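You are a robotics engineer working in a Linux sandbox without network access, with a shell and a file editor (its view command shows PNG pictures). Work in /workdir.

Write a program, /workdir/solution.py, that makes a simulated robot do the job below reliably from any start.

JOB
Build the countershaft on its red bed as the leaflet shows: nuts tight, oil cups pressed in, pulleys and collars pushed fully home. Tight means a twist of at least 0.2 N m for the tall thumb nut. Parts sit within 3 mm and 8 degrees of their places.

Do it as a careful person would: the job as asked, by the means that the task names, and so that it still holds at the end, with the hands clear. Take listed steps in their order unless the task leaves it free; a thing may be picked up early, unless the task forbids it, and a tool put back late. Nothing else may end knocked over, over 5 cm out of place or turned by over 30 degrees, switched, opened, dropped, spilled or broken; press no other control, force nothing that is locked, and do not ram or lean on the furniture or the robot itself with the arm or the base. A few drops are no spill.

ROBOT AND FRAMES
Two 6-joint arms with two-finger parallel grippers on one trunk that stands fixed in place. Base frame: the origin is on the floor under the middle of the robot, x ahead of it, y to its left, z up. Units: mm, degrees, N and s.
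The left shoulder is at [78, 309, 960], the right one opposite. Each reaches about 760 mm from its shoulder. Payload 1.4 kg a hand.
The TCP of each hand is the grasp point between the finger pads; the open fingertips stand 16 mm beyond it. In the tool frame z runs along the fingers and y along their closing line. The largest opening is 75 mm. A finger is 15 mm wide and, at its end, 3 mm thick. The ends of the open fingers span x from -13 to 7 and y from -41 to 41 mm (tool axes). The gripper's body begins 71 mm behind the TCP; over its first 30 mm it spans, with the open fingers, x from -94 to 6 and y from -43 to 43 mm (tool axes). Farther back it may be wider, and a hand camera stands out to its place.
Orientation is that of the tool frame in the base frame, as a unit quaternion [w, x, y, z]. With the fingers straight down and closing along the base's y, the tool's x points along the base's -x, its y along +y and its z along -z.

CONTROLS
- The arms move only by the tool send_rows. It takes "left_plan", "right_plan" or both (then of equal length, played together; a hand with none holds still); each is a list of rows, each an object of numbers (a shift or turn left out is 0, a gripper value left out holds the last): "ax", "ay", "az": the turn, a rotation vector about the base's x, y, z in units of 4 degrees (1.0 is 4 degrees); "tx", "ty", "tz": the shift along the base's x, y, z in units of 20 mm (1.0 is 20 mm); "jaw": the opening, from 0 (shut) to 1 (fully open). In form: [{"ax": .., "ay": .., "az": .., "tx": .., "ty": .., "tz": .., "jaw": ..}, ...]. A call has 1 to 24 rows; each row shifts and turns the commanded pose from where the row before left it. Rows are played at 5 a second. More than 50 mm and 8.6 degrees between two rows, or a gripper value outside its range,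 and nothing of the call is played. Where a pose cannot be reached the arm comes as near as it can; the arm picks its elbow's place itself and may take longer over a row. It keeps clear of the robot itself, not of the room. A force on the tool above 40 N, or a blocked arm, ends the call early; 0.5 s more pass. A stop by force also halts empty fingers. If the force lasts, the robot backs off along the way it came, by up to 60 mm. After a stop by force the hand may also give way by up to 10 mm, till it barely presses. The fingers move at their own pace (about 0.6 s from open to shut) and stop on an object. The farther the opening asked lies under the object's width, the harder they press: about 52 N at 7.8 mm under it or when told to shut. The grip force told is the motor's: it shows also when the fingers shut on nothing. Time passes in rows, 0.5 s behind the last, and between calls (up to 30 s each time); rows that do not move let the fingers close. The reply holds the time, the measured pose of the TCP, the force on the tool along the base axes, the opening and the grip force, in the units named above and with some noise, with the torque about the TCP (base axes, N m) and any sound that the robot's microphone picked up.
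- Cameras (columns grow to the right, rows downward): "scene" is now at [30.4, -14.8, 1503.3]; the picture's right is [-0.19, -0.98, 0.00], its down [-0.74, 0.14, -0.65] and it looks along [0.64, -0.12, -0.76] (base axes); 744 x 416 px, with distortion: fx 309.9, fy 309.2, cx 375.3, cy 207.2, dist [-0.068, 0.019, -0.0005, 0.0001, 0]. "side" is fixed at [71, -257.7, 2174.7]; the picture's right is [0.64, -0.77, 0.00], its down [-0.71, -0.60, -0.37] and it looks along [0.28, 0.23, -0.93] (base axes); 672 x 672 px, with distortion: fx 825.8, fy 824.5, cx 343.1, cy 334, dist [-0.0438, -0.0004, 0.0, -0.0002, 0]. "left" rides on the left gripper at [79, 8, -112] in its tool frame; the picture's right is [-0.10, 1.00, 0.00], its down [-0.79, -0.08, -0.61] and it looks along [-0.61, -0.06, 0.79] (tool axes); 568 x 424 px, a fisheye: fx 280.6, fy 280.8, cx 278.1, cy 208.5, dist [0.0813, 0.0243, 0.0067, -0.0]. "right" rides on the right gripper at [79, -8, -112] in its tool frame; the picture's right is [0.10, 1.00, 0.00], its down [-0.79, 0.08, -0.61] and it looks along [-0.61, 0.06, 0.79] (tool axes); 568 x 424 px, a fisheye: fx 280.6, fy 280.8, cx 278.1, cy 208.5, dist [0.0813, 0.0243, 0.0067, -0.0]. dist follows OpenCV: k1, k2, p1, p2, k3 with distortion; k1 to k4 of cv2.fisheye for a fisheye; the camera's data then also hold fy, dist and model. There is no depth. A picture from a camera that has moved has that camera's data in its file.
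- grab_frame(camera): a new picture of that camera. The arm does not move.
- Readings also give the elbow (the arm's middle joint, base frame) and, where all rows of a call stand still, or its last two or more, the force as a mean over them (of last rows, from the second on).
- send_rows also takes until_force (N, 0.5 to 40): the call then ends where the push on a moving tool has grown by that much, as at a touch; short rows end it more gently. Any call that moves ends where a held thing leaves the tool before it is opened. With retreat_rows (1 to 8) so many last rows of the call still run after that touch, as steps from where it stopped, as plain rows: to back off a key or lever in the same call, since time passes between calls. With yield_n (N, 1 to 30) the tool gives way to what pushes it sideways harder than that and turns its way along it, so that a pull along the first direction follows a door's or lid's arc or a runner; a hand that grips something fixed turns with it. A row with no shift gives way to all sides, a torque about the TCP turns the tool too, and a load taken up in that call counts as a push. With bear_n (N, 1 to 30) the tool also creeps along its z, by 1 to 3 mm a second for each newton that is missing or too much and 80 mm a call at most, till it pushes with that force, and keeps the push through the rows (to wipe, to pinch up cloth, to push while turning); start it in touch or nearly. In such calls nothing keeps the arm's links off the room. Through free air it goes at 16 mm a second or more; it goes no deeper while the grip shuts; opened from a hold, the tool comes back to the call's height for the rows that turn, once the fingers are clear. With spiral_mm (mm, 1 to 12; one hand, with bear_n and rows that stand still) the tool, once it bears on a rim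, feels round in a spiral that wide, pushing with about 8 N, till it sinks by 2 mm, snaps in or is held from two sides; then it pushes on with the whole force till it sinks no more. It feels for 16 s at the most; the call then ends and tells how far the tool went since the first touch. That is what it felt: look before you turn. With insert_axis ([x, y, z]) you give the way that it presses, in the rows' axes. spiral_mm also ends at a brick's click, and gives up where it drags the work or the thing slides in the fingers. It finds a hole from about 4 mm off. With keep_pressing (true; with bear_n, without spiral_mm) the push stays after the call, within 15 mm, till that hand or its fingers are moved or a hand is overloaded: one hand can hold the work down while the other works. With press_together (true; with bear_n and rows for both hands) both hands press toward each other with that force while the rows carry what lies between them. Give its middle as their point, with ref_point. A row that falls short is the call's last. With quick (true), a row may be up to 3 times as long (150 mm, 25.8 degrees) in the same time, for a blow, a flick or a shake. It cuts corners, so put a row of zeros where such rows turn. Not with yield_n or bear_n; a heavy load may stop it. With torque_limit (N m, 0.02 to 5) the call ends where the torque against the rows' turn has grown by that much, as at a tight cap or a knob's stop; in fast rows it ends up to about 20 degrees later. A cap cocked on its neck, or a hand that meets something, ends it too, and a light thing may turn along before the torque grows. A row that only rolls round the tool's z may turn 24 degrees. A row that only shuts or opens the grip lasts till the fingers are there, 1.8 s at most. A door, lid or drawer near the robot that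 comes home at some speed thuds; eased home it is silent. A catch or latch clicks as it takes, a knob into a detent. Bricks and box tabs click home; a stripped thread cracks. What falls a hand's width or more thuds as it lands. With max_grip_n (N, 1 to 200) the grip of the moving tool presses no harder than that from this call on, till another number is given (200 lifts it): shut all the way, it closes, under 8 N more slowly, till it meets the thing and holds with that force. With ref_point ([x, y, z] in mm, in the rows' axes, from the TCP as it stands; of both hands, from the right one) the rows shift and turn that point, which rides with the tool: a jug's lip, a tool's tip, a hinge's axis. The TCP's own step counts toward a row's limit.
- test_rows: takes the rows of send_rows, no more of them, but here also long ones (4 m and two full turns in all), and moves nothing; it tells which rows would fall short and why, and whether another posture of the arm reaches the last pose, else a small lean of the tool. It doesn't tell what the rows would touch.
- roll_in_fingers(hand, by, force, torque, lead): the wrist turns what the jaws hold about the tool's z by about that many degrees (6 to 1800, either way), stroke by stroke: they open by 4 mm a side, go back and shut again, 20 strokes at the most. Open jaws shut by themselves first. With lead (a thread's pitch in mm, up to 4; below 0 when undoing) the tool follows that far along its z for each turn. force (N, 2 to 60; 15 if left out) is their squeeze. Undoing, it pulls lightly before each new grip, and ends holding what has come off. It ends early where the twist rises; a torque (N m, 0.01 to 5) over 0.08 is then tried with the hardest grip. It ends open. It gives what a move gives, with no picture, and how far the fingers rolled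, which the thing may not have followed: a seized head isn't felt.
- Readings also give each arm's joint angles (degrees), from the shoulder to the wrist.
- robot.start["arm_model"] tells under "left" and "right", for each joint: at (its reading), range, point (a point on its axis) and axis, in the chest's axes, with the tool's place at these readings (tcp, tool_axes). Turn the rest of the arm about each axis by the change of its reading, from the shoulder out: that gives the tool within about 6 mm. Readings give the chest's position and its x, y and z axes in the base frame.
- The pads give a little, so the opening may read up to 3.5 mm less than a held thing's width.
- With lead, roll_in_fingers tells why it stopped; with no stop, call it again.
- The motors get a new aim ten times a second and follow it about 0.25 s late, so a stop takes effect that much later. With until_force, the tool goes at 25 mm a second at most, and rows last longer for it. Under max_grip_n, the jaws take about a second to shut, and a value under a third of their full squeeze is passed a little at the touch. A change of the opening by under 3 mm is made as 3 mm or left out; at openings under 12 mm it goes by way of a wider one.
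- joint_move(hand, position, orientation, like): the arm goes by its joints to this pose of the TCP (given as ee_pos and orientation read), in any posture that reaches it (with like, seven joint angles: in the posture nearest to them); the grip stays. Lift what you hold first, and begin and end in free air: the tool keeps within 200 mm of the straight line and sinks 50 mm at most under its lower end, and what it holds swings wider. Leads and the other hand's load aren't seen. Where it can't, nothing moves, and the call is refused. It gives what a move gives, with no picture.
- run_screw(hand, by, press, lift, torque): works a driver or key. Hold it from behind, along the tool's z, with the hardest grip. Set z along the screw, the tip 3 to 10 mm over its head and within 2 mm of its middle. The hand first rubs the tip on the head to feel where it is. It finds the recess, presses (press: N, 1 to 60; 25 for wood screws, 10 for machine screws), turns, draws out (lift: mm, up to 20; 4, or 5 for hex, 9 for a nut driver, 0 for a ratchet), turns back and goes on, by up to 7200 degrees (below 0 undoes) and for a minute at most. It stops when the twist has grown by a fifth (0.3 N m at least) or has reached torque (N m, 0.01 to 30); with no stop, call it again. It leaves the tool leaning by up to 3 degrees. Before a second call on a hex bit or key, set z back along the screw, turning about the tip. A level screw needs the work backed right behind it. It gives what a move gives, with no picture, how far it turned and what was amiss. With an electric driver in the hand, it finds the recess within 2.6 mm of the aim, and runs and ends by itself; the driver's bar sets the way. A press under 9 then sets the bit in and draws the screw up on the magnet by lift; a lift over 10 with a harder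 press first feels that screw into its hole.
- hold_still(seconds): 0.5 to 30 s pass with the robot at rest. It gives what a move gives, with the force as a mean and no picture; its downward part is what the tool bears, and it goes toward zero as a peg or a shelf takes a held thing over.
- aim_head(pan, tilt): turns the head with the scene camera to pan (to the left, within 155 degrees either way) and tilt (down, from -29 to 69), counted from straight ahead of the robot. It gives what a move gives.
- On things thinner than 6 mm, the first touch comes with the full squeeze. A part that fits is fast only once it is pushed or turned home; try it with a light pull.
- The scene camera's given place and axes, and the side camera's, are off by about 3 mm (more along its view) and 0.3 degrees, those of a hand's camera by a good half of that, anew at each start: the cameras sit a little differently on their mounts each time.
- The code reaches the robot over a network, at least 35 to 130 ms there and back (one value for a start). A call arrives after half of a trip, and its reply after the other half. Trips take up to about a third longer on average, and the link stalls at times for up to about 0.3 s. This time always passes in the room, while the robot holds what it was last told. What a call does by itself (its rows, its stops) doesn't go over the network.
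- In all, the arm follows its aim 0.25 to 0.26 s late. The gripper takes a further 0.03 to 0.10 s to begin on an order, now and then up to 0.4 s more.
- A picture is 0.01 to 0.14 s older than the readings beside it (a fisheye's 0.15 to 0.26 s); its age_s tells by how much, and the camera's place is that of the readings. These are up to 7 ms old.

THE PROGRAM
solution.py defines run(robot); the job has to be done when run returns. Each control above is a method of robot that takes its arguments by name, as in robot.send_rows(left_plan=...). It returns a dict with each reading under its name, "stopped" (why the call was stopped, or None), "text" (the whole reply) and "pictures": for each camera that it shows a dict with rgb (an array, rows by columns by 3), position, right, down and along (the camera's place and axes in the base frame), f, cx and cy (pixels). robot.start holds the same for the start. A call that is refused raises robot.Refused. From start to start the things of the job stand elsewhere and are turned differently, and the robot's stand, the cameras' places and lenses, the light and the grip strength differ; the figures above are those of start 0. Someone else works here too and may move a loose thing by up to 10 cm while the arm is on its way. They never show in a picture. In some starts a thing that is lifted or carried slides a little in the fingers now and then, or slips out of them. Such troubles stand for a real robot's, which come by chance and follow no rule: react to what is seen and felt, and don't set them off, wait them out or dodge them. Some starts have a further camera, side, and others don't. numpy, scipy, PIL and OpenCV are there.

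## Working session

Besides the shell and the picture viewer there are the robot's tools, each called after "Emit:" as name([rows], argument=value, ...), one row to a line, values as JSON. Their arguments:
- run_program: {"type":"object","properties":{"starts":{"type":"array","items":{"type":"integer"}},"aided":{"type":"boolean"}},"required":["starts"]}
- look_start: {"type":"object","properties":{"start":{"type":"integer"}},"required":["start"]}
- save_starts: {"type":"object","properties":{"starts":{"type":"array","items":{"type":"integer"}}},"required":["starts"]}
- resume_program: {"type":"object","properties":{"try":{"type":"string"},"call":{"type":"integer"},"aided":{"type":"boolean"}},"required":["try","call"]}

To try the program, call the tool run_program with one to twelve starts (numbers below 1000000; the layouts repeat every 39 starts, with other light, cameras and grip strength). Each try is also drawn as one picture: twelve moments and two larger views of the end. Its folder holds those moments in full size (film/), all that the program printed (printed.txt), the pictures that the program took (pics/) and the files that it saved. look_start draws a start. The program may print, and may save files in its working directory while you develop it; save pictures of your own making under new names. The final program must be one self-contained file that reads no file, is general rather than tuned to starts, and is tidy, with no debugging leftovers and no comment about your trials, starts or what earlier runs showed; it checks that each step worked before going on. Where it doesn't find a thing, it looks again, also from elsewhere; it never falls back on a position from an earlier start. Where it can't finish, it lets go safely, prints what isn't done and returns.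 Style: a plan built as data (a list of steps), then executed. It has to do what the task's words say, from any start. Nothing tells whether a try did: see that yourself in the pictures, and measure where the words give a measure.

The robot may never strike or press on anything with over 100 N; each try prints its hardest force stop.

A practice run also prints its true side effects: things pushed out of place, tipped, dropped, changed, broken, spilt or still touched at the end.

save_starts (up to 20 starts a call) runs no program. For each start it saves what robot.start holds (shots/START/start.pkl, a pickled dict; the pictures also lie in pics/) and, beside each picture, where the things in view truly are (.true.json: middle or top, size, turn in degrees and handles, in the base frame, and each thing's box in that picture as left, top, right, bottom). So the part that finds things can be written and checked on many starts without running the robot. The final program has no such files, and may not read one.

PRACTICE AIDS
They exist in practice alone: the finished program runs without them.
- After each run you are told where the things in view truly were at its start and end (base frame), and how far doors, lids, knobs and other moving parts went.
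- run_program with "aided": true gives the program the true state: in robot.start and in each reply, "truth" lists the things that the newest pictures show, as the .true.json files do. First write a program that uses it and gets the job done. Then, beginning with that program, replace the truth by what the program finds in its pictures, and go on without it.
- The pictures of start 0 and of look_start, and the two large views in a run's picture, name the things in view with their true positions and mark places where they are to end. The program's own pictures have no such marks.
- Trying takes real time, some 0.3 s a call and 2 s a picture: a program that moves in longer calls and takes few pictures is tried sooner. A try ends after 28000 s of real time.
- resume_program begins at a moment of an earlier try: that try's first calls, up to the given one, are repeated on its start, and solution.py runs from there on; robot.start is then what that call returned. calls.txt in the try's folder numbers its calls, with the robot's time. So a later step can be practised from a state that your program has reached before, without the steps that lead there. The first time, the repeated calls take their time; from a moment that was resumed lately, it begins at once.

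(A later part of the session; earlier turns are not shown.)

Emit:
run_program(starts=[100,103,106,109,112,115,118,121])

```text
start 100: the program ran to its end; ended at 3119 s after 1663 calls; force stops 0; side effects: none; picture: runs/053_start100/film.png
truly, at the start (base frame, mm): countershaft bed middle [634.0, 41.0, 786.0], turned -109.0 degrees; bearing shell middle [469.0, 208.0, 765.0], turned -89.0 degrees; bearing shell middle [534.0, 209.0, 761.0], turned -89.0 degrees; bearing cap middle [619.0, 211.0, 765.0], turned -89.0 degrees; bearing shell middle [469.0, -151.0, 765.0], turned -90.0 degrees; bearing shell middle [534.0, -151.0, 761.0], turned -90.0 degrees; bearing cap middle [619.0, -151.0, 765.0], turned -90.0 degrees; stepped countershaft middle [480.0, 30.0, 774.0], turned -90.0 degrees; brass spacer ring middle [466.0, 344.0, 765.0], turned -89.0 degrees; vee pulley middle [552.0, 346.0, 781.0], turned -89.0 degrees; black stop collar middle [637.0, 347.0, 767.0], turned -89.0 degrees; flanged belt pulley middle [504.0, -287.0, 779.0], turned -90.0 degrees; black stop collar middle [605.0, -287.0, 767.0], turned -90.0 degrees; tall thumb nut middle [468.0, 276.0, 766.0], turned -89.0 degrees; tall thumb nut middle [533.0, 277.0, 766.0], turned -89.0 degrees; oil cup middle [618.0, 279.0, 769.0], turned -89.0 degrees
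truly, at the end (base frame, mm): countershaft bed middle [634.0, 41.0, 786.0], turned -109.0 degrees; bearing shell middle [653.0, 93.0, 797.0], turned -109.0 degrees; bearing shell middle [650.0, 94.0, 814.0], turned -109.0 degrees; bearing cap middle [651.0, 93.0, 819.0], turned -109.0 degrees; bearing shell middle [617.0, -11.0, 797.0], turned -109.0 degrees; bearing shell middle [615.0, -10.0, 814.0], turned -109.0 degrees; bearing cap middle [616.0, -11.0, 819.0], turned -109.0 degrees; stepped countershaft middle [634.0, 41.0, 805.0], turned -109.0 degrees; brass spacer ring middle [659.0, 115.0, 805.0], turned -109.0 degrees; vee pulley middle [664.0, 129.0, 805.0], turned -109.0 degrees; black stop collar middle [669.0, 144.0, 805.0], turned -109.0 degrees; flanged belt pulley middle [606.0, -42.0, 805.0], turned -109.0 degrees; black stop collar middle [599.0, -61.0, 805.0], turned -109.0 degrees; tall thumb nut middle [623.0, 103.0, 832.0], turned -112.0 degrees; tall thumb nut middle [680.0, 83.0, 832.0], turned -108.0 degrees; oil cup middle [651.0, 93.0, 841.0], turned -86.0 degrees
right collar: the collar is not home
right collar: the collar is not home
right collar: the collar is not home
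right collar: the collar is not home
right collar: the collar is not home
right collar: the collar is not home
right collar: the collar is not home
right collar: the collar is not home
Not done: right collar

start 103: the program ran to its end; ended at 2396 s after 1249 calls; force stops 0; side effects: none; picture: runs/053_start103/film.png
truly, at the start (base frame, mm): countershaft bed middle [630.0, 35.0, 786.0], turned -61.0 degrees; bearing shell middle [465.0, 212.0, 765.0], turned -90.0 degrees; bearing shell middle [530.0, 212.0, 761.0], turned -90.0 degrees; bearing cap middle [615.0, 212.0, 765.0], turned -90.0 degrees; bearing shell middle [468.0, -156.0, 765.0], turned -90.0 degrees; bearing shell middle [533.0, -157.0, 761.0], turned -90.0 degrees; bearing cap middle [618.0, -157.0, 765.0], turned -90.0 degrees; stepped countershaft middle [476.0, 24.0, 774.0], turned -80.0 degrees; brass spacer ring middle [465.0, 348.0, 765.0], turned -90.0 degrees; vee pulley middle [551.0, 348.0, 781.0], turned -90.0 degrees; black stop collar middle [636.0, 348.0, 767.0], turned -90.0 degrees; flanged belt pulley middle [501.0, -292.0, 779.0], turned -90.0 degrees; black stop collar middle [603.0, -293.0, 767.0], turned -90.0 degrees; tall thumb nut middle [465.0, 280.0, 766.0], turned -90.0 degrees; tall thumb nut middle [530.0, 280.0, 766.0], turned -90.0 degrees; oil cup middle [615.0, 280.0, 769.0], turned -90.0 degrees
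truly, at the end (base frame, mm): countershaft bed middle [630.0, 35.0, 786.0], turned -61.0 degrees; bearing shell middle [604.0, 84.0, 797.0], turned -61.0 degrees; bearing shell middle [601.0, 83.0, 814.0], turned -61.0 degrees; bearing cap middle [603.0, 83.0, 819.0], turned -60.0 degrees; bearing shell middle [657.0, -12.0, 797.0], turned -61.0 degrees; bearing shell middle [655.0, -13.0, 814.0], turned -61.0 degrees; bearing cap middle [656.0, -13.0, 819.0], turned -61.0 degrees; stepped countershaft middle [629.0, 36.0, 805.0], turned -61.0 degrees; brass spacer ring middle [591.0, 104.0, 805.0], turned -61.0 degrees; vee pulley middle [584.0, 118.0, 805.0], turned -61.0 degrees; black stop collar middle [576.0, 132.0, 805.0], turned -61.0 degrees; flanged belt pulley middle [672.0, -41.0, 805.0], turned -61.0 degrees; black stop collar middle [682.0, -59.0, 805.0], turned -61.0 degrees; tall thumb nut middle [577.0, 69.0, 832.0], turned -112.0 degrees; tall thumb nut middle [629.0, 98.0, 832.0], turned -113.0 degrees; oil cup middle [603.0, 83.0, 841.0], turned -96.0 degrees
The countershaft is built.

start 106: the program ran to its end; ended at 2207 s after 1133 calls; force stops 0; side effects: none; picture: runs/053_start106/film.png
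truly, at the start (base frame, mm): countershaft bed middle [614.0, 16.0, 786.0], turned -80.0 degrees; bearing shell middle [465.0, 212.0, 765.0], turned -90.0 degrees; bearing shell middle [530.0, 212.0, 761.0], turned -90.0 degrees; bearing cap middle [615.0, 212.0, 765.0], turned -90.0 degrees; bearing shell middle [471.0, -158.0, 765.0], turned -89.0 degrees; bearing shell middle [536.0, -157.0, 761.0], turned -89.0 degrees; bearing cap middle [621.0, -155.0, 765.0], turned -89.0 degrees; stepped countershaft middle [484.0, 29.0, 774.0], turned -96.0 degrees; brass spacer ring middle [465.0, 348.0, 765.0], turned -90.0 degrees; vee pulley middle [551.0, 348.0, 781.0], turned -90.0 degrees; black stop collar middle [636.0, 348.0, 767.0], turned -90.0 degrees; flanged belt pulley middle [507.0, -293.0, 779.0], turned -89.0 degrees; black stop collar middle [608.0, -292.0, 767.0], turned -89.0 degrees; tall thumb nut middle [465.0, 280.0, 766.0], turned -90.0 degrees; tall thumb nut middle [530.0, 280.0, 766.0], turned -90.0 degrees; oil cup middle [615.0, 280.0, 769.0], turned -90.0 degrees
truly, at the end (base frame, mm): countershaft bed middle [614.0, 16.0, 786.0], turned -80.0 degrees; bearing shell middle [605.0, 71.0, 797.0], turned -80.0 degrees; bearing shell middle [602.0, 71.0, 814.0], turned -80.0 degrees; bearing cap middle [604.0, 70.0, 819.0], turned -79.0 degrees; bearing shell middle [625.0, -37.0, 797.0], turned -80.0 degrees; bearing shell middle [622.0, -37.0, 814.0], turned -79.0 degrees; bearing cap middle [623.0, -37.0, 819.0], turned -80.0 degrees; stepped countershaft middle [614.0, 17.0, 805.0], turned -80.0 degrees; brass spacer ring middle [600.0, 94.0, 805.0], turned -80.0 degrees; vee pulley middle [597.0, 109.0, 805.0], turned -80.0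 degrees; black stop collar middle [594.0, 125.0, 805.0], turned -80.0 degrees; flanged belt pulley middle [629.0, -69.0, 805.0], turned -80.0 degrees; black stop collar middle [633.0, -90.0, 805.0], turned -80.0 degrees; tall thumb nut middle [574.0, 65.0, 832.0], turned -114.0 degrees; tall thumb nut middle [633.0, 76.0, 832.0], turned -107.0 degrees; oil cup middle [604.0, 70.0, 841.0], turned -88.0 degrees
The countershaft is built.

start 109: the program ran to its end; ended at 2228 s after 1133 calls; force stops 0; side effects: none; picture: runs/053_start109/film.png
truly, at the start (base frame, mm): countershaft bed middle [599.0, 59.0, 786.0], turned -98.0 degrees; bearing shell middle [465.0, 212.0, 765.0], turned -90.0 degrees; bearing shell middle [530.0, 212.0, 761.0], turned -90.0 degrees; bearing cap middle [615.0, 212.0, 765.0], turned -90.0 degrees; bearing shell middle [465.0, -152.0, 765.0], turned -90.0 degrees; bearing shell middle [530.0, -152.0, 761.0], turned -90.0 degrees; bearing cap middle [615.0, -152.0, 765.0], turned -90.0 degrees; stepped countershaft middle [480.0, 30.0, 774.0], turned -90.0 degrees; brass spacer ring middle [465.0, 348.0, 765.0], turned -90.0 degrees; vee pulley middle [551.0, 348.0, 781.0], turned -90.0 degrees; black stop collar middle [636.0, 348.0, 767.0], turned -90.0 degrees; flanged belt pulley middle [499.0, -288.0, 779.0], turned -90.0 degrees; black stop collar middle [600.0, -288.0, 767.0], turned -90.0 degrees; tall thumb nut middle [465.0, 280.0, 766.0], turned -90.0 degrees; tall thumb nut middle [530.0, 280.0, 766.0], turned -90.0 degrees; oil cup middle [615.0, 280.0, 769.0], turned -90.0 degrees
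truly, at the end (base frame, mm): countershaft bed middle [599.0, 59.0, 786.0], turned -98.0 degrees; bearing shell middle [605.0, 114.0, 797.0], turned -98.0 degrees; bearing shell middle [608.0, 113.0, 814.0], turned -98.0 degrees; bearing cap middle [607.0, 113.0, 819.0], turned -98.0 degrees; bearing shell middle [593.0, 5.0, 797.0], turned -98.0 degrees; bearing shell middle [590.0, 5.0, 814.0], turned -98.0 degrees; bearing cap middle [592.0, 5.0, 819.0], turned -98.0 degrees; stepped countershaft middle [599.0, 59.0, 805.0], turned -98.0 degrees; brass spacer ring middle [610.0, 137.0, 805.0], turned -98.0 degrees; vee pulley middle [612.0, 152.0, 805.0], turned -98.0 degrees; black stop collar middle [614.0, 167.0, 805.0], turned -98.0 degrees; flanged belt pulley middle [587.0, -27.0, 805.0], turned -98.0 degrees; black stop collar middle [584.0, -48.0, 805.0], turned -98.0 degrees; tall thumb nut middle [577.0, 117.0, 832.0], turned -101.0 degrees; tall thumb nut middle [636.0, 109.0, 832.0], turned -114.0 degrees; oil cup middle [607.0, 113.0, 841.0], turned -90.0 degrees
The countershaft is built.

start 112: the program ran to its end; ended at 2718 s after 1419 calls; force stops 0; side effects: none; picture: runs/053_start112/film.png
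truly, at the start (base frame, mm): countershaft bed middle [588.0, 4.0, 786.0], turned -95.0 degrees; bearing shell middle [465.0, 212.0, 765.0], turned -90.0 degrees; bearing shell middle [530.0, 212.0, 761.0], turned -90.0 degrees; bearing cap middle [615.0, 212.0, 765.0], turned -90.0 degrees; bearing shell middle [475.0, -149.0, 765.0], turned -90.0 degrees; bearing shell middle [540.0, -150.0, 761.0], turned -90.0 degrees; bearing cap middle [625.0, -150.0, 765.0], turned -90.0 degrees; stepped countershaft middle [480.0, 30.0, 774.0], turned -90.0 degrees; brass spacer ring middle [465.0, 348.0, 765.0], turned -90.0 degrees; vee pulley middle [551.0, 348.0, 781.0], turned -90.0 degrees; black stop collar middle [636.0, 348.0, 767.0], turned -90.0 degrees; flanged belt pulley middle [508.0, -285.0, 779.0], turned -90.0 degrees; black stop collar middle [609.0, -286.0, 767.0], turned -90.0 degrees; tall thumb nut middle [465.0, 280.0, 766.0], turned -90.0 degrees; tall thumb nut middle [530.0, 280.0, 766.0], turned -90.0 degrees; oil cup middle [615.0, 280.0, 769.0], turned -90.0 degrees
truly, at the end (base frame, mm): countershaft bed middle [587.0, 4.0, 786.0], turned -96.0 degrees; bearing shell middle [594.0, 58.0, 797.0], turned -96.0 degrees; bearing shell middle [591.0, 58.0, 814.0], turned -95.0 degrees; bearing cap middle [593.0, 58.0, 819.0], turned -95.0 degrees; bearing shell middle [583.0, -50.0, 797.0], turned -96.0 degrees; bearing shell middle [581.0, -50.0, 814.0], turned -96.0 degrees; bearing cap middle [582.0, -51.0, 819.0], turned 84.0 degrees; stepped countershaft middle [587.0, 4.0, 805.0], turned -96.0 degrees; brass spacer ring middle [595.0, 82.0, 805.0], turned -96.0 degrees; vee pulley middle [597.0, 97.0, 805.0], turned -96.0 degrees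; black stop collar middle [598.0, 113.0, 805.0], turned -96.0 degrees; flanged belt pulley middle [579.0, -83.0, 805.0], turned -96.0 degrees; black stop collar middle [577.0, -104.0, 805.0], turned -96.0 degrees; tall thumb nut middle [612.0, -54.0, 832.0], turned -58.0 degrees; tall thumb nut middle [552.0, -48.0, 832.0], turned 71.0 degrees; oil cup middle [593.0, 58.0, 841.0], turned -94.0 degrees
right cap: stopped in row 11 (right hand): the held thing left the tool; the commanded pose is now the measured one
left rear nut: stopped in row 4 (left hand): the held thing left the tool; the commanded pose is now the measured one
left rear nut: stopped in row 9 (left hand): the held thing left the tool; the commanded pose is now the measured one
right oil cup: stopped in row 5 (right hand): the held thing left the tool; the commanded pose is now the measured one
The countershaft is built.

start 115: the program ran to its end; ended at 2962 s after 1541 calls; force stops 0; side effects: none; picture: runs/053_start115/film.png
truly, at the start (base frame, mm): countershaft bed middle [639.0, 15.0, 786.0], turned -74.0 degrees; bearing shell middle [465.0, 212.0, 765.0], turned -90.0 degrees; bearing shell middle [530.0, 212.0, 761.0], turned -90.0 degrees; bearing cap middle [615.0, 212.0, 765.0], turned -90.0 degrees; bearing shell middle [465.0, -158.0, 765.0], turned -89.0 degrees; bearing shell middle [530.0, -157.0, 761.0], turned -89.0 degrees; bearing cap middle [615.0, -155.0, 765.0], turned -89.0 degrees; stepped countershaft middle [480.0, 24.0, 774.0], turned -71.0 degrees; brass spacer ring middle [465.0, 348.0, 765.0], turned -90.0 degrees; vee pulley middle [551.0, 348.0, 781.0], turned -90.0 degrees; black stop collar middle [636.0, 348.0, 767.0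], turned -90.0 degrees; flanged belt pulley middle [502.0, -294.0, 779.0], turned -89.0 degrees; black stop collar middle [603.0, -291.0, 767.0], turned -89.0 degrees; tall thumb nut middle [465.0, 280.0, 766.0], turned -90.0 degrees; tall thumb nut middle [530.0, 280.0, 766.0], turned -90.0 degrees; oil cup middle [615.0, 280.0, 769.0], turned -90.0 degrees
truly, at the end (base frame, mm): countershaft bed middle [639.0, 15.0, 786.0], turned -74.0 degrees; bearing shell middle [623.0, 68.0, 797.0], turned -74.0 degrees; bearing shell middle [625.0, 68.0, 814.0], turned -74.0 degrees; bearing cap middle [624.0, 68.0, 819.0], turned -74.0 degrees; bearing shell middle [653.0, -38.0, 797.0], turned -74.0 degrees; bearing shell middle [654.0, -37.0, 814.0], turned -75.0 degrees; bearing cap middle [654.0, -38.0, 819.0], turned -75.0 degrees; stepped countershaft middle [639.0, 15.0, 805.0], turned -74.0 degrees; brass spacer ring middle [618.0, 91.0, 805.0], turned -74.0 degrees; vee pulley middle [614.0, 105.0, 805.0], turned -74.0 degrees; black stop collar middle [610.0, 121.0, 805.0], turned -74.0 degrees; flanged belt pulley middle [662.0, -69.0, 805.0], turned -74.0 degrees; black stop collar middle [668.0, -89.0, 805.0], turned -74.0 degrees; tall thumb nut middle [625.0, -46.0, 832.0], turned -81.0 degrees; tall thumb nut middle [653.0, 76.0, 832.0], turned -104.0 degrees; oil cup middle [624.0, 68.0, 841.0], turned -83.0 degrees
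right lower shell: stopped in row 11 (right hand): the held thing left the tool; the commanded pose is now the measured one
right lower shell: the lower shell is no longer where it was
right lower shell: the fingers missed the lower shell
shaft: the shaft is no longer where it was
left cap: stopped in row 5 (left hand): the held thing left the tool; the commanded pose is now the measured one
left front nut: stopped in row 6 (left hand): the held thing left the tool; the commanded pose is now the measured one
The countershaft is built.

start 118: the program ran to its end; ended at 2531 s after 1277 calls; force stops 0; side effects: none; picture: runs/053_start118/film.png
truly, at the start (base frame, mm): countershaft bed middle [637.0, 26.0, 786.0], turned -69.0 degrees; bearing shell middle [465.0, 212.0, 765.0], turned -90.0 degrees; bearing shell middle [530.0, 212.0, 761.0], turned -90.0 degrees; bearing cap middle [615.0, 212.0, 765.0], turned -90.0 degrees; bearing shell middle [465.0, -152.0, 765.0], turned -90.0 degrees; bearing shell middle [530.0, -152.0, 761.0], turned -90.0 degrees; bearing cap middle [615.0, -152.0, 765.0], turned -90.0 degrees; stepped countershaft middle [488.0, 32.0, 774.0], turned -97.0 degrees; brass spacer ring middle [465.0, 348.0, 765.0], turned -90.0 degrees; vee pulley middle [551.0, 348.0, 781.0], turned -90.0 degrees; black stop collar middle [636.0, 348.0, 767.0], turned -90.0 degrees; flanged belt pulley middle [499.0, -288.0, 779.0], turned -90.0 degrees; black stop collar middle [600.0, -288.0, 767.0], turned -90.0 degrees; tall thumb nut middle [465.0, 280.0, 766.0], turned -90.0 degrees; tall thumb nut middle [530.0, 280.0, 766.0], turned -90.0 degrees; oil cup middle [615.0, 280.0, 769.0], turned -90.0 degrees
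truly, at the end (base frame, mm): countershaft bed middle [637.0, 26.0, 786.0], turned -69.0 degrees; bearing shell middle [618.0, 77.0, 797.0], turned -69.0 degrees; bearing shell middle [615.0, 76.0, 814.0], turned -69.0 degrees; bearing cap middle [616.0, 76.0, 819.0], turned -69.0 degrees; bearing shell middle [657.0, -25.0, 797.0], turned -69.0 degrees; bearing shell middle [656.0, -25.0, 814.0], turned -69.0 degrees; bearing cap middle [657.0, -25.0, 819.0], turned -69.0 degrees; stepped countershaft middle [636.0, 26.0, 805.0], turned -69.0 degrees; brass spacer ring middle [608.0, 99.0, 805.0], turned -69.0 degrees; vee pulley middle [602.0, 113.0, 805.0], turned -69.0 degrees; black stop collar middle [597.0, 128.0, 805.0], turned -69.0 degrees; flanged belt pulley middle [668.0, -55.0, 805.0], turned -69.0 degrees; black stop collar middle [676.0, -75.0, 805.0], turned -69.0 degrees; tall thumb nut middle [645.0, 88.0, 832.0], turned -106.0 degrees; tall thumb nut middle [589.0, 66.0, 832.0], turned -100.0 degrees; oil cup middle [616.0, 76.0, 841.0], turned -85.0 degrees
The countershaft is built.

start 121: the program ran to its end; ended at 2277 s after 1213 calls; force stops 0; side effects: none; picture: runs/053_start121/film.png
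truly, at the start (base frame, mm): countershaft bed middle [601.0, 6.0, 786.0], turned -81.0 degrees; bearing shell middle [465.0, 212.0, 765.0], turned -90.0 degrees; bearing shell middle [530.0, 212.0, 761.0], turned -90.0 degrees; bearing cap middle [615.0, 212.0, 765.0], turned -90.0 degrees; bearing shell middle [465.0, -152.0, 765.0], turned -90.0 degrees; bearing shell middle [530.0, -152.0, 761.0], turned -90.0 degrees; bearing cap middle [615.0, -152.0, 765.0], turned -90.0 degrees; stepped countershaft middle [474.0, 27.0, 774.0], turned -83.0 degrees; brass spacer ring middle [465.0, 348.0, 765.0], turned -90.0 degrees; vee pulley middle [551.0, 348.0, 781.0], turned -90.0 degrees; black stop collar middle [636.0, 348.0, 767.0], turned -90.0 degrees; flanged belt pulley middle [499.0, -288.0, 779.0], turned -90.0 degrees; black stop collar middle [600.0, -288.0, 767.0], turned -90.0 degrees; tall thumb nut middle [465.0, 280.0, 766.0], turned -90.0 degrees; tall thumb nut middle [530.0, 280.0, 766.0], turned -90.0 degrees; oil cup middle [615.0, 280.0, 769.0], turned -90.0 degrees
truly, at the end (base frame, mm): countershaft bed middle [601.0, 6.0, 786.0], turned -81.0 degrees; bearing shell middle [594.0, 60.0, 797.0], turned -81.0 degrees; bearing shell middle [592.0, 60.0, 814.0], turned -82.0 degrees; bearing cap middle [593.0, 61.0, 819.0], turned -82.0 degrees; bearing shell middle [609.0, -48.0, 797.0], turned -81.0 degrees; bearing shell middle [611.0, -48.0, 814.0], turned -81.0 degrees; bearing cap middle [610.0, -48.0, 819.0], turned -81.0 degrees; stepped countershaft middle [601.0, 6.0, 805.0], turned -81.0 degrees; brass spacer ring middle [589.0, 84.0, 805.0], turned -81.0 degrees; vee pulley middle [587.0, 99.0, 805.0], turned -81.0 degrees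; black stop collar middle [585.0, 115.0, 805.0], turned -81.0 degrees; flanged belt pulley middle [615.0, -80.0, 805.0], turned -81.0 degrees; black stop collar middle [618.0, -101.0, 805.0], turned -81.0 degrees; tall thumb nut middle [563.0, 56.0, 832.0], turned -115.0 degrees; tall thumb nut middle [623.0, 65.0, 832.0], turned -116.0 degrees; oil cup middle [593.0, 61.0, 841.0], turned -88.0 degrees
The countershaft is built.
```

```bash
cd /workdir; ls runs/053_start100/pics | grep png | wc -l; ls runs/053_start100/pics | grep png | tail -12; tail -22 runs/053_start100/calls.txt | cut -c1-120
```

```text
309
949_right.png
956_right.png
959_left.png
962_left.png
965_left.png
967_left.png
972_left.png
978_left.png
982_left.png
985_left.png
996_left.png
998_left.png
1642 3084.8 s send_rows
1643 3084.9 s grab_frame
1644 3085.3 s grab_frame
1645 3087.1 s send_rows
1646 3091.2 s send_rows
1647 3092.8 s send_rows
1648 3092.9 s grab_frame
1649 3094.9 s send_rows
1650 3095.9 s send_rows
1651 3097.0 s send_rows
1652 3098.0 s send_rows
1653 3099.2 s send_rows
1654 3100.7 s send_rows
1655 3102.5 s send_rows
1656 3104.1 s send_rows
1657 3106.2 s send_rows
1658 3108.1 s send_rows
1659 3112.1 s send_rows
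1660 3112.3 s grab_frame
1661 3112.7 s grab_frame
1662 3114.5 s send_rows
1663 3118.9 s send_rows
```

View /workdir/runs/053_start100/film.png

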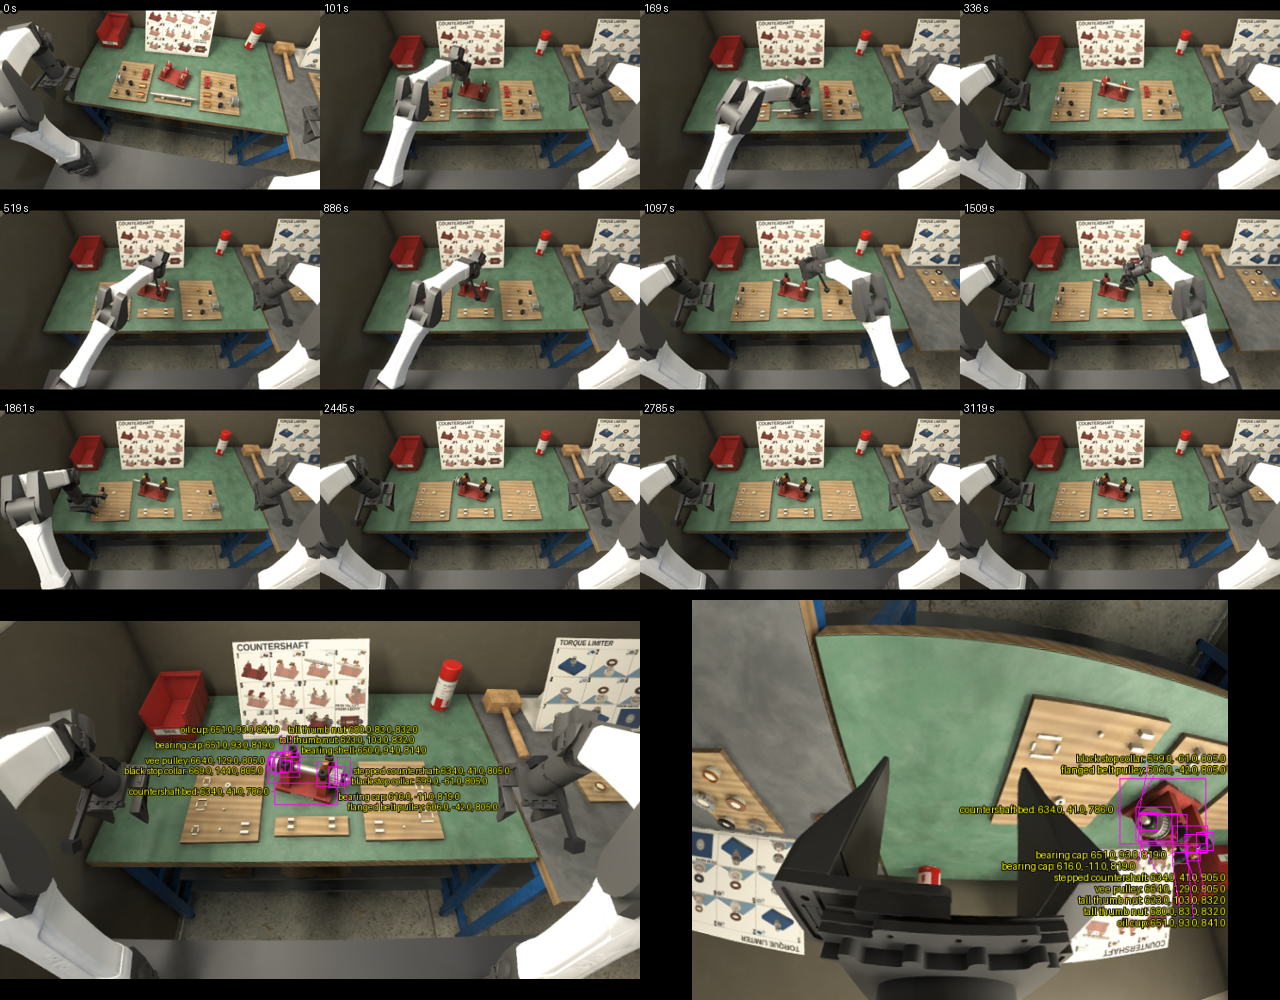

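```bash
cd /workdir && ls runs/053_start100/pics | grep png | sort -n | tail -8; cat dev.py | head -120; cat x8.py
```

```text
1694_right.png
1695_right.png
1698_right.png
1710_right.png
1711_right.png
1715_right.png
1727_right.png
1728_right.png


# ------------- DEV ONLY
import pickle, time
TILT = False; T0 = time.time()
np.set_printoptions(precision=2, suppress=True, linewidth=200)
_print = print; _log = open('log.txt', 'w', buffering=1)
def print(*a): _print(*a, file=_log)
class Counted:
    def __init__(s, robot, n=0): s.r, s.start, s.Refused, s.n, s.pics = robot, robot.start, robot.Refused, n, 0
    def __getattr__(s, k):
        def call(**kw):
            s.n += 1; r = getattr(s.r, k)(**kw); s.last = r
            odd = [l for l in r['text'].split('\n') if l and not l.startswith(('left_', 'right_', 'chest', 'head', 'clock', 'left joints', 'right joints', 'truth'))]
            if odd and k != 'grab_frame': print('   !', k, [l[:300] for l in odd])
            s.truth = r.get('truth', None) or s.__dict__.get('truth'); s.clock = r.get('clock', s.__dict__.get('clock'))
            return r
        return call
def overlay(picture, things, name):
    im = cv2.resize(picture.rgb[:290 if picture.fisheye else None, :, ::-1].astype(np.uint8), None, fx=3, fy=3, interpolation=cv2.INTER_CUBIC)
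    solids = [picture.solid(t) for t in things]
    for k, (s, M) in enumerate(solids):
        if norm(apply(M, s.centre)) - s.radius > 330: continue
        p = picture.outline(s, M, [o for o in solids[:k] + solids[k + 1:] if norm(o[1][:3, 3] - M[:3, 3]) < o[0].radius + s.radius + 30], 4)[0]
        if len(p):
            for u, v in picture.project(p): cv2.circle(im, (int((u + .5) * 48 - 8), int((v + .5) * 48 - 8)), 10, (255, 255, 0), -1, cv2.LINE_AA, 4)
    cv2.imwrite(name, im[::-1, ::-1], [cv2.IMWRITE_JPEG_QUALITY, 85])
def truths(r):
    tr = r.get('truth') or []; return tr['things'] if isinstance(tr, dict) else tr
_glance, _check = Bench.glance, Bench.check_grip
def glance(self, arm):
    T0 = arm.tool
    pre = dict(things=[(t.kind, t.T, t.slack, t.pivot) for t in self.things], held=arm.held and (arm.held.kind, arm.grip), tool=arm.tool, mount=arm.mount, q=arm.q, order=arm.order, pull=arm.pull, opening=arm.opening, hand=arm.hand, load=arm.load, call=self.robot.n + 1, reply={k: v for k, v in arm.reply.items() if k not in ('pictures', 'truth', 'text')})
    picture, bare = _glance(self, arm); self.robot.pics += 1
    shot = dict(self.robot.last['pictures'][arm.hand]); shot['rgb'] = cv2.imencode('.png', shot['rgb'])[1]; tr = truths(self.robot.last)
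    pickle.dump(dict(pre, shot=shot, after=arm.tool, match=picture.match, truth=tr), open(f'l{self.robot.pics}.pkl', 'wb'))
    print(f'  look {self.robot.pics} c{self.robot.n} {arm.hand[0]} m{picture.match:.2f} d', gap(T0, arm.tool).round(1), 'p %.1f' % arm.pull[0])
    if TILT and tr: print('      tilts', [(round(x['centre'][1]), round(x['centre'][2]), x['tilt']) for x in tr if 'shell' in x['name'] and x['centre'][2] > 785])
    if not arm.held: overlay(picture, self.things, f'o{self.robot.pics}.jpg')
    return picture, bare
def check_grip(self, arm, picture, slack, odds=None):
    g0 = arm.carried; _check(self, arm, picture, slack, odds); tr = truths(self.robot.last); t = arm.held; o = ''
    if tr:
        bed = [x for x in tr if 'bed' in x['name']]; off = np.array(bed[0]['centre']) - self.placed['bed'].middle if bed else self.__dict__.get('off', 0); self.off = off
        x = min(tr, key=lambda x: norm(x['centre'] - t.middle - off)); o = 'true-est', (x['centre'] - t.middle - off).round(1), x['tilt']
    print('    held %.2f' % t.match, gap(g0, arm.carried).round(1), *o)
    overlay(picture, self.things + [t], f'o{self.robot.pics}.jpg')
Bench.glance, Bench.check_grip = glance, check_grip
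def dev_trouble(b, name, e):
    _print('TROUBLE', name, 'c', b.robot.n, 'look', b.robot.pics, str(e)[:90]); checkpoint(b, 't%d' % b.robot.n)
def checkpoint(b, name):
    r = b.robot; st = {k: v for k, v in b.__dict__.items() if k != 'robot'}
    def plain(o, memo):
        if isinstance(o, (Thing, Arm, Chain)):
            if id(o) not in memo:
                memo[id(o)] = d = {'__c': type(o).__name__}
                d.update({k: plain(v, memo) for k, v in o.__dict__.items() if k not in ('robot', 'shape', 'reply')})
            return memo[id(o)]
        if isinstance(o, dict): return {k: plain(v, memo) for k, v in o.items()}
        if type(o) in (list, tuple): return type(o)(plain(v, memo) for v in o)
        return o
    pickle.dump((r.n, r.pics, plain(st, {})), open(name + '.ck', 'wb')); print('CHECKPOINT', name, 'call', r.n, 'clock', r.clock, 'real', round(time.time() - T0))
def restore(robot, path):
    n, pics, st = pickle.load(open(path, 'rb')); r = Counted(robot, n); r.pics = pics; memo = {}
    def back(o):
        if isinstance(o, dict) and '__c' in o:
            if id(o) not in memo:
                memo[id(o)] = x = object.__new__(globals()[o['__c']])
                x.__dict__.update({k: back(v) for k, v in o.items() if k != '__c'})
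                if o['__c'] == 'Thing': x.shape = SHAPES[x.kind]
                if o['__c'] == 'Arm': x.robot = r
            return memo[id(o)]
        if isinstance(o, dict): return {k: back(v) for k, v in o.items()}
        if isinstance(o, (list, tuple)): return type(o)(back(v) for v in o)
        return o
    b = object.__new__(Bench); b.__dict__.update(back(st)); b.robot = r
    return b
def run(robot): go(setup(robot))
```

```bash
cd /workdir && cat src/f_world.py
```

```text
# ---------------------------------------------------------------- the bench as it is known

NEW, STILL, CAMERA = (1.5, 1.5, 0, 0, 0, .7), (.15, .15, 0, 0, 0, .1), (2, 2, 2, .6, .6, .6)  # slacks
SURE = 1.08
FURNITURE = {'bed': 1, 'tray': 2, 'rest': 1}
WORK_AREA = (395, 795), (-420, 500)


class Relief:
    """How high things stand over the bench, with a margin round them."""
    CORNER, SIZE = np.array([300, -620]), (1300, 600)

    def __init__(self, things, margin=0):
        heights = np.full(self.SIZE, BENCH, np.float32)
        faces = [face for t in things for slab in t.shape.slabs for face in slab.faces(t.T)]
        for corners in sorted(faces, key=lambda c: c[:, 2].max()):
            cv2.fillConvexPoly(heights, np.round(corners[:, :2] - self.CORNER).astype(np.int32), corners[:, 2].max())
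        self.heights = cv2.dilate(heights, cv2.getStructuringElement(cv2.MORPH_ELLIPSE, (2 * margin + 1,) * 2))

    def under(self, points):
        u, v = np.clip(np.round(points[..., :2] - self.CORNER), 0, np.array(self.SIZE[::-1]) - 1).astype(int).T
        return self.heights[v, u].T

    def chart(self, step):
        """The points of the work area, by x and y."""
        x, y = (np.arange(*limits, step) for limits in WORK_AREA)
        flat = grid(x, y)
        return np.c_[flat, self.under(flat)].reshape(len(x), len(y), 3)


class Scene:
    """The things on the bench, and how to find them in pictures."""

    def __init__(self):
        self.things, self.holders, self.sure = [], [], SURE

    def all(self, *kinds):
        return [t for t in self.things if t.kind in kinds]

    def near(self, point, reach, without=None):
        return [t for t in self.things if t is not without and norm(t.middle - point) < t.shape.radius + reach]

    def blockers(self, picture, thing):
        holders = [t for t in self.holders if norm(t.middle - thing.middle) < 40]
        return [picture.solid(t) for t in self.near(thing.middle, thing.shape.radius + 70, thing) + holders]

    def distance(self, points, without=None):
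        """How far points are from the bench's top and the things on it, up to 15."""
        near = np.maximum(points[..., 2] - BENCH, BENCH_EDGE - points[..., 0]).clip(max=15)
        for thing in self.things + self.holders:
            if thing is not without:
                corners = apply(thing.T, thing.shape.corners)
                close = ((points > corners.min(0) - 15) & (points < corners.max(0) + 15)).all(-1)
                near[close] = np.minimum(near[close], thing.shape.distance(apply(inv(thing.T), points[close])))
        return near

    def colour(self, picture, kind, without=None):
        """How likely each pixel shows a kind's material, and where none of the other things is in the way."""
        material = KINDS[kind].material
        others = [t for t in self.things if t is not without and (t.kind not in FURNITURE or KINDS[t.kind].material == material)]
        clear = picture.free & picture.bench & ~picture.silhouette(others)
        return picture.stuff(material) * clear, clear

    def evidence(self, pictures, thing):
        """How well a thing's edges and colour agree with the pictures, up to 2. NaN if none shows enough of it."""
        scores, sizes = [], []
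        for picture in pictures:
            if picture.free[picture.spots(apply(thing.T, thing.shape.corners))].mean() > .7:
                trial = refine(Thing(thing.kind, thing.T, (1, 1, 0, 0, 0, 1)), [(picture, self.blockers(picture, thing))], (1.5, 1, .7))
                own, (colour, clear) = picture.silhouette([trial]), self.colour(picture, thing.kind, thing)
                if clear[own].sum() > .6 * own.sum() + 30:
                    around = ndimage.maximum_filter(own, 13)
                    scores.append(trial.match + 2 * colour[own].sum() / (clear[own].sum() + colour[around].sum()))
                    sizes.append(own.sum())
        return np.average(scores, weights=sizes) - .04 / len(scores) if scores else np.nan

    def detect(self, picture, kind, ways):
        """Things of a kind that a picture may show besides the known ones, lying in one of the ways given."""
        radius, size = SHAPES[kind].radius, np.ptp(SHAPES[kind].corners, axis=0).min()
        relief = Relief([] if kind in FURNITURE else self.all(*FURNITURE))
        ground = relief.chart(3)
        far = norm(ground - picture.T[:3, 3])
        shown = self.colour(picture, kind)[0][picture.spots(ground.reshape(-1, 3) + min(.7 * size, 25) * UP)]
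        density = ndimage.gaussian_filter(shown.reshape(far.shape), radius / 8)
        peaks = (density == ndimage.maximum_filter(density, int(radius / 2))) & (density > .06) & (far < 300 + 12 * radius * (radius > 50))
        span = np.linspace(-1, 1, 21) * (6 + radius / 2.4)
        changes = grid(span, span, [0], [0], [0], np.linspace(-6, 6, 3 if radius < 50 else 5))
        fine = changes / (4 if radius > 50 else 1)
        for spot, (axes, lift, holder) in itertools.product(ground[peaks][np.argsort(-density[peaks])[:5]], ways):
            things = [Thing(kind, shift(*spot) @ yaw @ standing(kind, axes, lift), (2, 2, 0, 0, 0, 4), holder)
                      for yaw in headings(kind, axes, 15)]
            blockers = self.blockers(picture, things[0])
            if radius > 50:
                blur = max(1.3, round(.06 * span[-1] * picture.focal[0] / norm(spot - picture.T[:3, 3])))
                things = seek(picture, things, changes, blockers, 3, blur)
            for thing in seek(picture, things, fine, blockers, 2):
                rise = relief.under(thing.middle) - spot[2]
                yield seek(picture, [thing.after(picture.ray(thing) * rise)], fine / 2, blockers)[0] if 1 < abs(rise) < 30 else thing

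    def candidates(self, picture, kinds, fallen):
        """What a picture may show of some kinds, laid out or else fallen in any way; the likeliest first."""
        found = [(self.evidence([picture], thing), thing) for kind in kinds for thing in
                 self.detect(picture, kind, [KINDS[kind].kit] + [(axes, 0, None) for axes, _ in KINDS[kind].rests if fallen])]
        return [thing for _, thing in sorted((f for f in found if f[0] > self.sure - .33 * fallen), key=lambda f: -f[0])]

    def tumbled(self, hint, pictures):
        """Things near a hint, in any attitude, that best cover the pictures' colour and then fit their edges."""
        def cover(guess):
            return sum(p.overlap(guess, shifts[:, :3], *patch) for p, patch in zip(pictures, patches))

        def edges(guess):
            return sum(p.scan(*p.outline(*p.solid(guess), blockers, 4)[:2], p.solid(guess)[1] @ guess.pivot, twists, 1.5) for p, blockers in views)

        def sunk(guess, depth):
            return (self.distance(apply(guess.T, guess.shape.corners) + depth * UP) <= 0).mean() > .02

        views, patches = [(p, self.blockers(p, hint)) for p in pictures], []
        for picture in pictures:
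            colour, clear = self.colour(picture, hint.kind)
            patches.append((ndimage.grey_closing(colour, 7) * ndimage.maximum_filter(picture.silhouette([hint]), 41), clear))
        shifts, twists = grid(*[range(-12, 13, 3)] * 3, *[[0]] * 3), grid(*[range(-4, 5, 2)] * 3, *[np.arange(-1, 2) * 210 / hint.shape.radius] * 3)
        guesses = [Thing(hint.kind, pose(hint.middle) @ axes @ pose(-hint.shape.centre), (2, 2, 2, 8, 8, 8)) for axes in attitudes(hint.kind)]
        for judge, changes, count in ((cover, shifts, 80), (edges, twists, 30)):
            tries = [(scores.max(), guess.after(changes[scores.argmax()])) for guess, scores in zip(guesses, map(judge, guesses))]
            guesses = [guess for _, guess in sorted(tries, key=lambda t: -t[0]) if not sunk(guess, 8)][:count]
        fits = [refine(guess, views, (3, 2, 1.3, .9, .7)) for guess in guesses]
        return sorted((t for t in fits if not sunk(t, 3)), key=lambda t: -t.match)[:8]

    def identify(self, pictures, wanted, fallen=False):
        """Adds as many things of each kind as are wanted, if the pictures show them; gives them. Of fallen things it
        adds only the likeliest."""
        found = [(self.evidence(pictures, t), t) for picture in pictures for t in self.candidates(picture, wanted, fallen)]
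        found = sorted((f for f in found if f[0] > 0), key=lambda f: -f[0])
        if fallen and found and found[0][0] < 1.62:
            for hint in {t.kind: t for _, t in found[::-1]}.values():
                found += [(self.evidence(pictures, t) - .07, t) for t in self.tumbled(hint, pictures)]
        added, wanted = [], collections.Counter(wanted)
        if fallen: print('    cand', [(t.kind, round(s, 2), t.middle.round(1), t.T[2, :3]) for s, t in sorted(found, key=lambda f: -np.nan_to_num(f[0]))[:2]])  #D
        for _, thing in sorted((f for f in found if f[0] > self.sure), key=lambda f: -f[0])[:1 if fallen else None]:
            if wanted[thing.kind] and all(t.shape.distance(apply(inv(t.T), thing.middle)) > 5 and norm(t.middle - thing.middle) > 18 for t in added):
                print('    cand', thing.kind, round(_, 2), thing.middle.round(1), 'taken')  #D
                wanted[thing.kind] -= 1
                thing.loosen(NEW)
                added.append(thing)
        self.things += added
        return added


class Bench(Scene):
    """The scene with the robot at work in it."""

    def __init__(self, robot):
        super().__init__()
        self.robot = robot
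        self.arms = {hand: Arm(robot, hand) for hand in SIDES}
        self.placed, self.busy, self.doubtful = {}, None, None

    def heard_snap(self, T):
        """Whether something has snapped while a hand was at a pose."""
        return any(norm(place - T[:3, 3]) < 55 for arm in self.arms.values() for place in arm.snaps)

    def loose(self, kind=None):
        return [t for t in self.things if t.kind not in FURNITURE and t not in self.placed.values() and kind in (None, t.kind)]

    def unseat(self, thing):
        self.placed = {name: t for name, t in self.placed.items() if t is not thing}

    def lose(self, thing):
        """Strikes out a thing that is not where it was thought to be."""
        self.unseat(thing)
        self.things, self.doubtful = [t for t in self.things if t is not thing], thing.middle

    def glance(self, arm):
        """Takes a picture with the hand's camera, and corrects the arm's body and the things by it. Gives it with
        the fingers ruled out and as it is. Its `match` is 0 if it does not show what is known."""
        picture, bare = arm.view()
        things = self.near(picture.T[:3, 3], 330 if arm.trained else 600)
        held = [(arm.held.shape, inv(arm.mount) @ arm.grip)] if arm.held else []
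        for wide in (False, True)[not arm.trained:]:
            if things and picture.match < .62:
                trial, copies = copy.copy(picture), [copy.copy(t) for t in things]
                if wide:
                    register(trial, copies)
                match = fit(trial, copies, held, CAMERA)
                jump = gap(arm.tool, trial.T @ inv(arm.mount))
                if match < .62: print('    fit', wide, round(match, 2), jump.round(1))  #D
                if match > max(picture.match, .45) and (norm(jump * np.repeat([1, 5], 3)) < 120 * (match - .38) if arm.trained else match > .55):
                    picture.match, bare.T, fitted = match, trial.T, copies
        if picture.match:
            picture.T = bare.T
            arm.learn(picture.T @ inv(arm.mount))
            for thing, other in zip(things, fitted):
                thing.T = other.T
        return picture, bare

    def look(self, arm, slid=(.1, .1, .3, .1, .3, .1), odds=1.45):
        """A glance that has to show what is known, and that also corrects the grip on a held thing."""
        picture, bare = self.glance(arm)
        if not picture.match:
            raise Trouble('the bench does not look as it did')
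        if arm.held:
            self.check_grip(arm, bare, slid, odds)
        return picture

    def check_grip(self, arm, picture, slack, odds=None):
        """Fits the held thing, which can only slide and turn between the pads. An oil cup can also rock. A longer
        slide is believed if it matches better by the odds."""
        thing, rocks = arm.held, arm.held.kind == 'oil cup'
        thing.T = arm.carried
        thing.loosen((.2, .3, .4, 1.5, 2.5, .1) if rocks else slack, arm.pads)
        blockers = self.blockers(picture, thing)
        best = refine(thing, [(picture, blockers)], (2, 1.3, .9, .7)[not rocks:])
        if odds and self.distance(apply(thing.T, thing.shape.corners)).min() > 2:
            thing.loosen((.3, .1, 1, .1, 1.5, .1), arm.pads)
            guesses = [thing.after([0, 0, 0, 0, angle, 0]) for angle in range(-18, 19, 6)]
            slid = seek(picture, guesses, grid(range(-4, 5), [0], range(-12, 3), [0], (-2, 0, 2), [0]), blockers)[0]
            print('    grip', round(best.match, 2), round(slid.match, 2), untwist(inv(arm.pads) @ slid.T @ thing.pivot).round(1))  #D
            best = slid if slid.match > odds * best.match else best
        thing.T, thing.match, arm.grip = best.T, best.match, inv(arm.tool) @ best.T
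```

```bash
cd /workdir && cat off.py; python3 - <<'E'
import cv2, numpy as np
ims=[cv2.resize(cv2.imread(f'runs/053_start100/pics/{n}_right.png')[:290][::-1,::-1],None,fx=2,fy=2,interpolation=cv2.INTER_CUBIC) for n in (1715,1728)]
cv2.imwrite('v/m.jpg',np.vstack(ims))
E
cat runs/053_start100/pics/1728_right.json | cut -c1-600; grep -n "def survey" -A32 src/h_moves.py
```

```text
from lib import *
class Fake:
    def __init__(s,n): s.start=start(n); s.n=0
def truth_of(n):
    d=json.load(open(f'/workdir/shots/{n}/pics/000_scene.true.json')); return d['things'] if isinstance(d,dict) else d
BEDS=np.load('/workdir/beds.npy')
TRAYL=[]
for y, s in ((212, 1), (-152, -1)):
    TRAYL += [('lower shell', 465, y, 773.9), ('upper shell', 530, y, 752), ('cap', 615, y, 752), ('nut', 465, y + 68 * s, 752), ('nut', 530, y + 68 * s, 752), ('oil cup', 615, y + 68 * s, 754)]
TRAYL += [('spacer', 464.5, 348, 765.2), ('vee pulley', 550.6, 348, 781), ('collar', 635.5, 348, 766.4), ('flanged pulley', 499.2, -288, 778.8), ('collar', 600.3, -288, 766.4)]
def pic(run,n):
    d=lk(run,n); p=Picture(d['shot'],281); p.T=rigid(d['after']@d['mount']); p.free[277:]=False; p.match=d['match']
    z, front, thickness, back = FINGER.T
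    sections = [np.array([np.c_[x, side * (d['opening'] / 2 + t), z] for x in (front, back) for t in (0 * z, thickness)]) for side in (-1, 1)]
    fingers = p.cover([apply(inv(d['mount']), s[:, k:k + 2].reshape(-1, 3)) for s in sections for k in range(len(z) - 1)])
    return p.without(ndimage.maximum_filter(fingers, 7)),p,d
class FR:
    def __init__(s): s.start=None; s.Refused=Exception
def ck(path):
    src=open('/workdir/dev.py').read(); g=dict(globals()); exec(src[src.index('class Counted'):src.index('def overlay')]+src[src.index('def restore'):],g)
    return g['restore'](FR(),path)

def scene_of(d,holders=[]):
    S=Scene(); S.things=[Thing(('lower shell' if T[2,2]>0 else 'upper shell') if k=='shell' else k,T) for k,T,_,_ in d['things']]; S.holders=holders; return S
SHAPES['shell']=SHAPES['lower shell']; KINDS['shell']=KINDS['lower shell']
_ck=ck
def ck(path):
    b=_ck(path)
    for t in b.things:
        if t.kind=='shell': t.kind='lower shell' if t.T[2,2]>0 else 'upper shell'
    return b
{"position": [461.1, -84.1, 915.9], "right": [-0.207, 0.9778, 0.0312], "down": [0.2798, 0.0286, 0.9596], "along": [0.9375, 0.2073, -0.2795], "f": 280.6, "cx": 278.1, "cy": 208.5, "fy": 280.8, "dist": [0.0813, 0.0243, 0.0067, -0.0], "model": "fisheye", "age_s": 0.154}
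56:def survey(bench, point, distance=210, tilt=0, aside=0, arm=None):
57-    """Looks at a point past the open fingers, as nearly from the distance and the direction given as will do."""
58-    arm = arm or bench.arms['left' if point[1] > bench.placed['bed'].middle[1] else 'right']
59-    yaw = np.degrees(np.arctan2(*(point - arm.chain.points[0])[1::-1])) / 2
60-    options = grid(range(0, 61, 5), range(-60, 61, 10), range(0, 81, 20))
61-    poses = np.array([shift(*point) @ aim(t, yaw + a) @ shift(.3 * (distance + d) - 79, 0, 112 - .95 * (distance + d))
62-                      for t, a, d in options])
63-    scores = rate(bench, arm, poses, OPEN, 12) - np.abs(options - (tilt, aside * arm.side, 0)) @ (.1, .05, .05)
64-    scores[poses[:, 2, 3] < BENCH + 100 * bool(missing(bench))] = NEVER
65-    travel(bench, arm, poses[scores.argmax()], OPEN)
66-    return bench.glance(arm)[0]
67-
68-
69-def missing(bench):
70-    """How many parts of each kind are not accounted for."""
71-    known = bench.things + [arm.held for arm in bench.arms.values() if arm.held]
72-    return collections.Counter(step.kind for step in PLAN) - collections.Counter(t.kind for t in known)
73-
74-
75-def furniture(bench):
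76-    """The bed, the trays and the shaft's rest as the head's camera shows them, and its picture."""
77-    park(bench)
78-    for pan, tilt in ((0, 54), (12, 48), (-12, 60)):
79-        bench.robot.aim_head(pan=pan, tilt=tilt)
80-        scene, picture = Scene(), Picture(bench.robot.grab_frame(camera='scene')['pictures']['scene'])
81-        for kind, count in FURNITURE.items():
82-            scene.identify([picture], {kind: count})
83-        if len(scene.things) == sum(FURNITURE.values()):
84-            break
85-    return scene, picture
86-
87-
88-def settle(bench, pictures):
```

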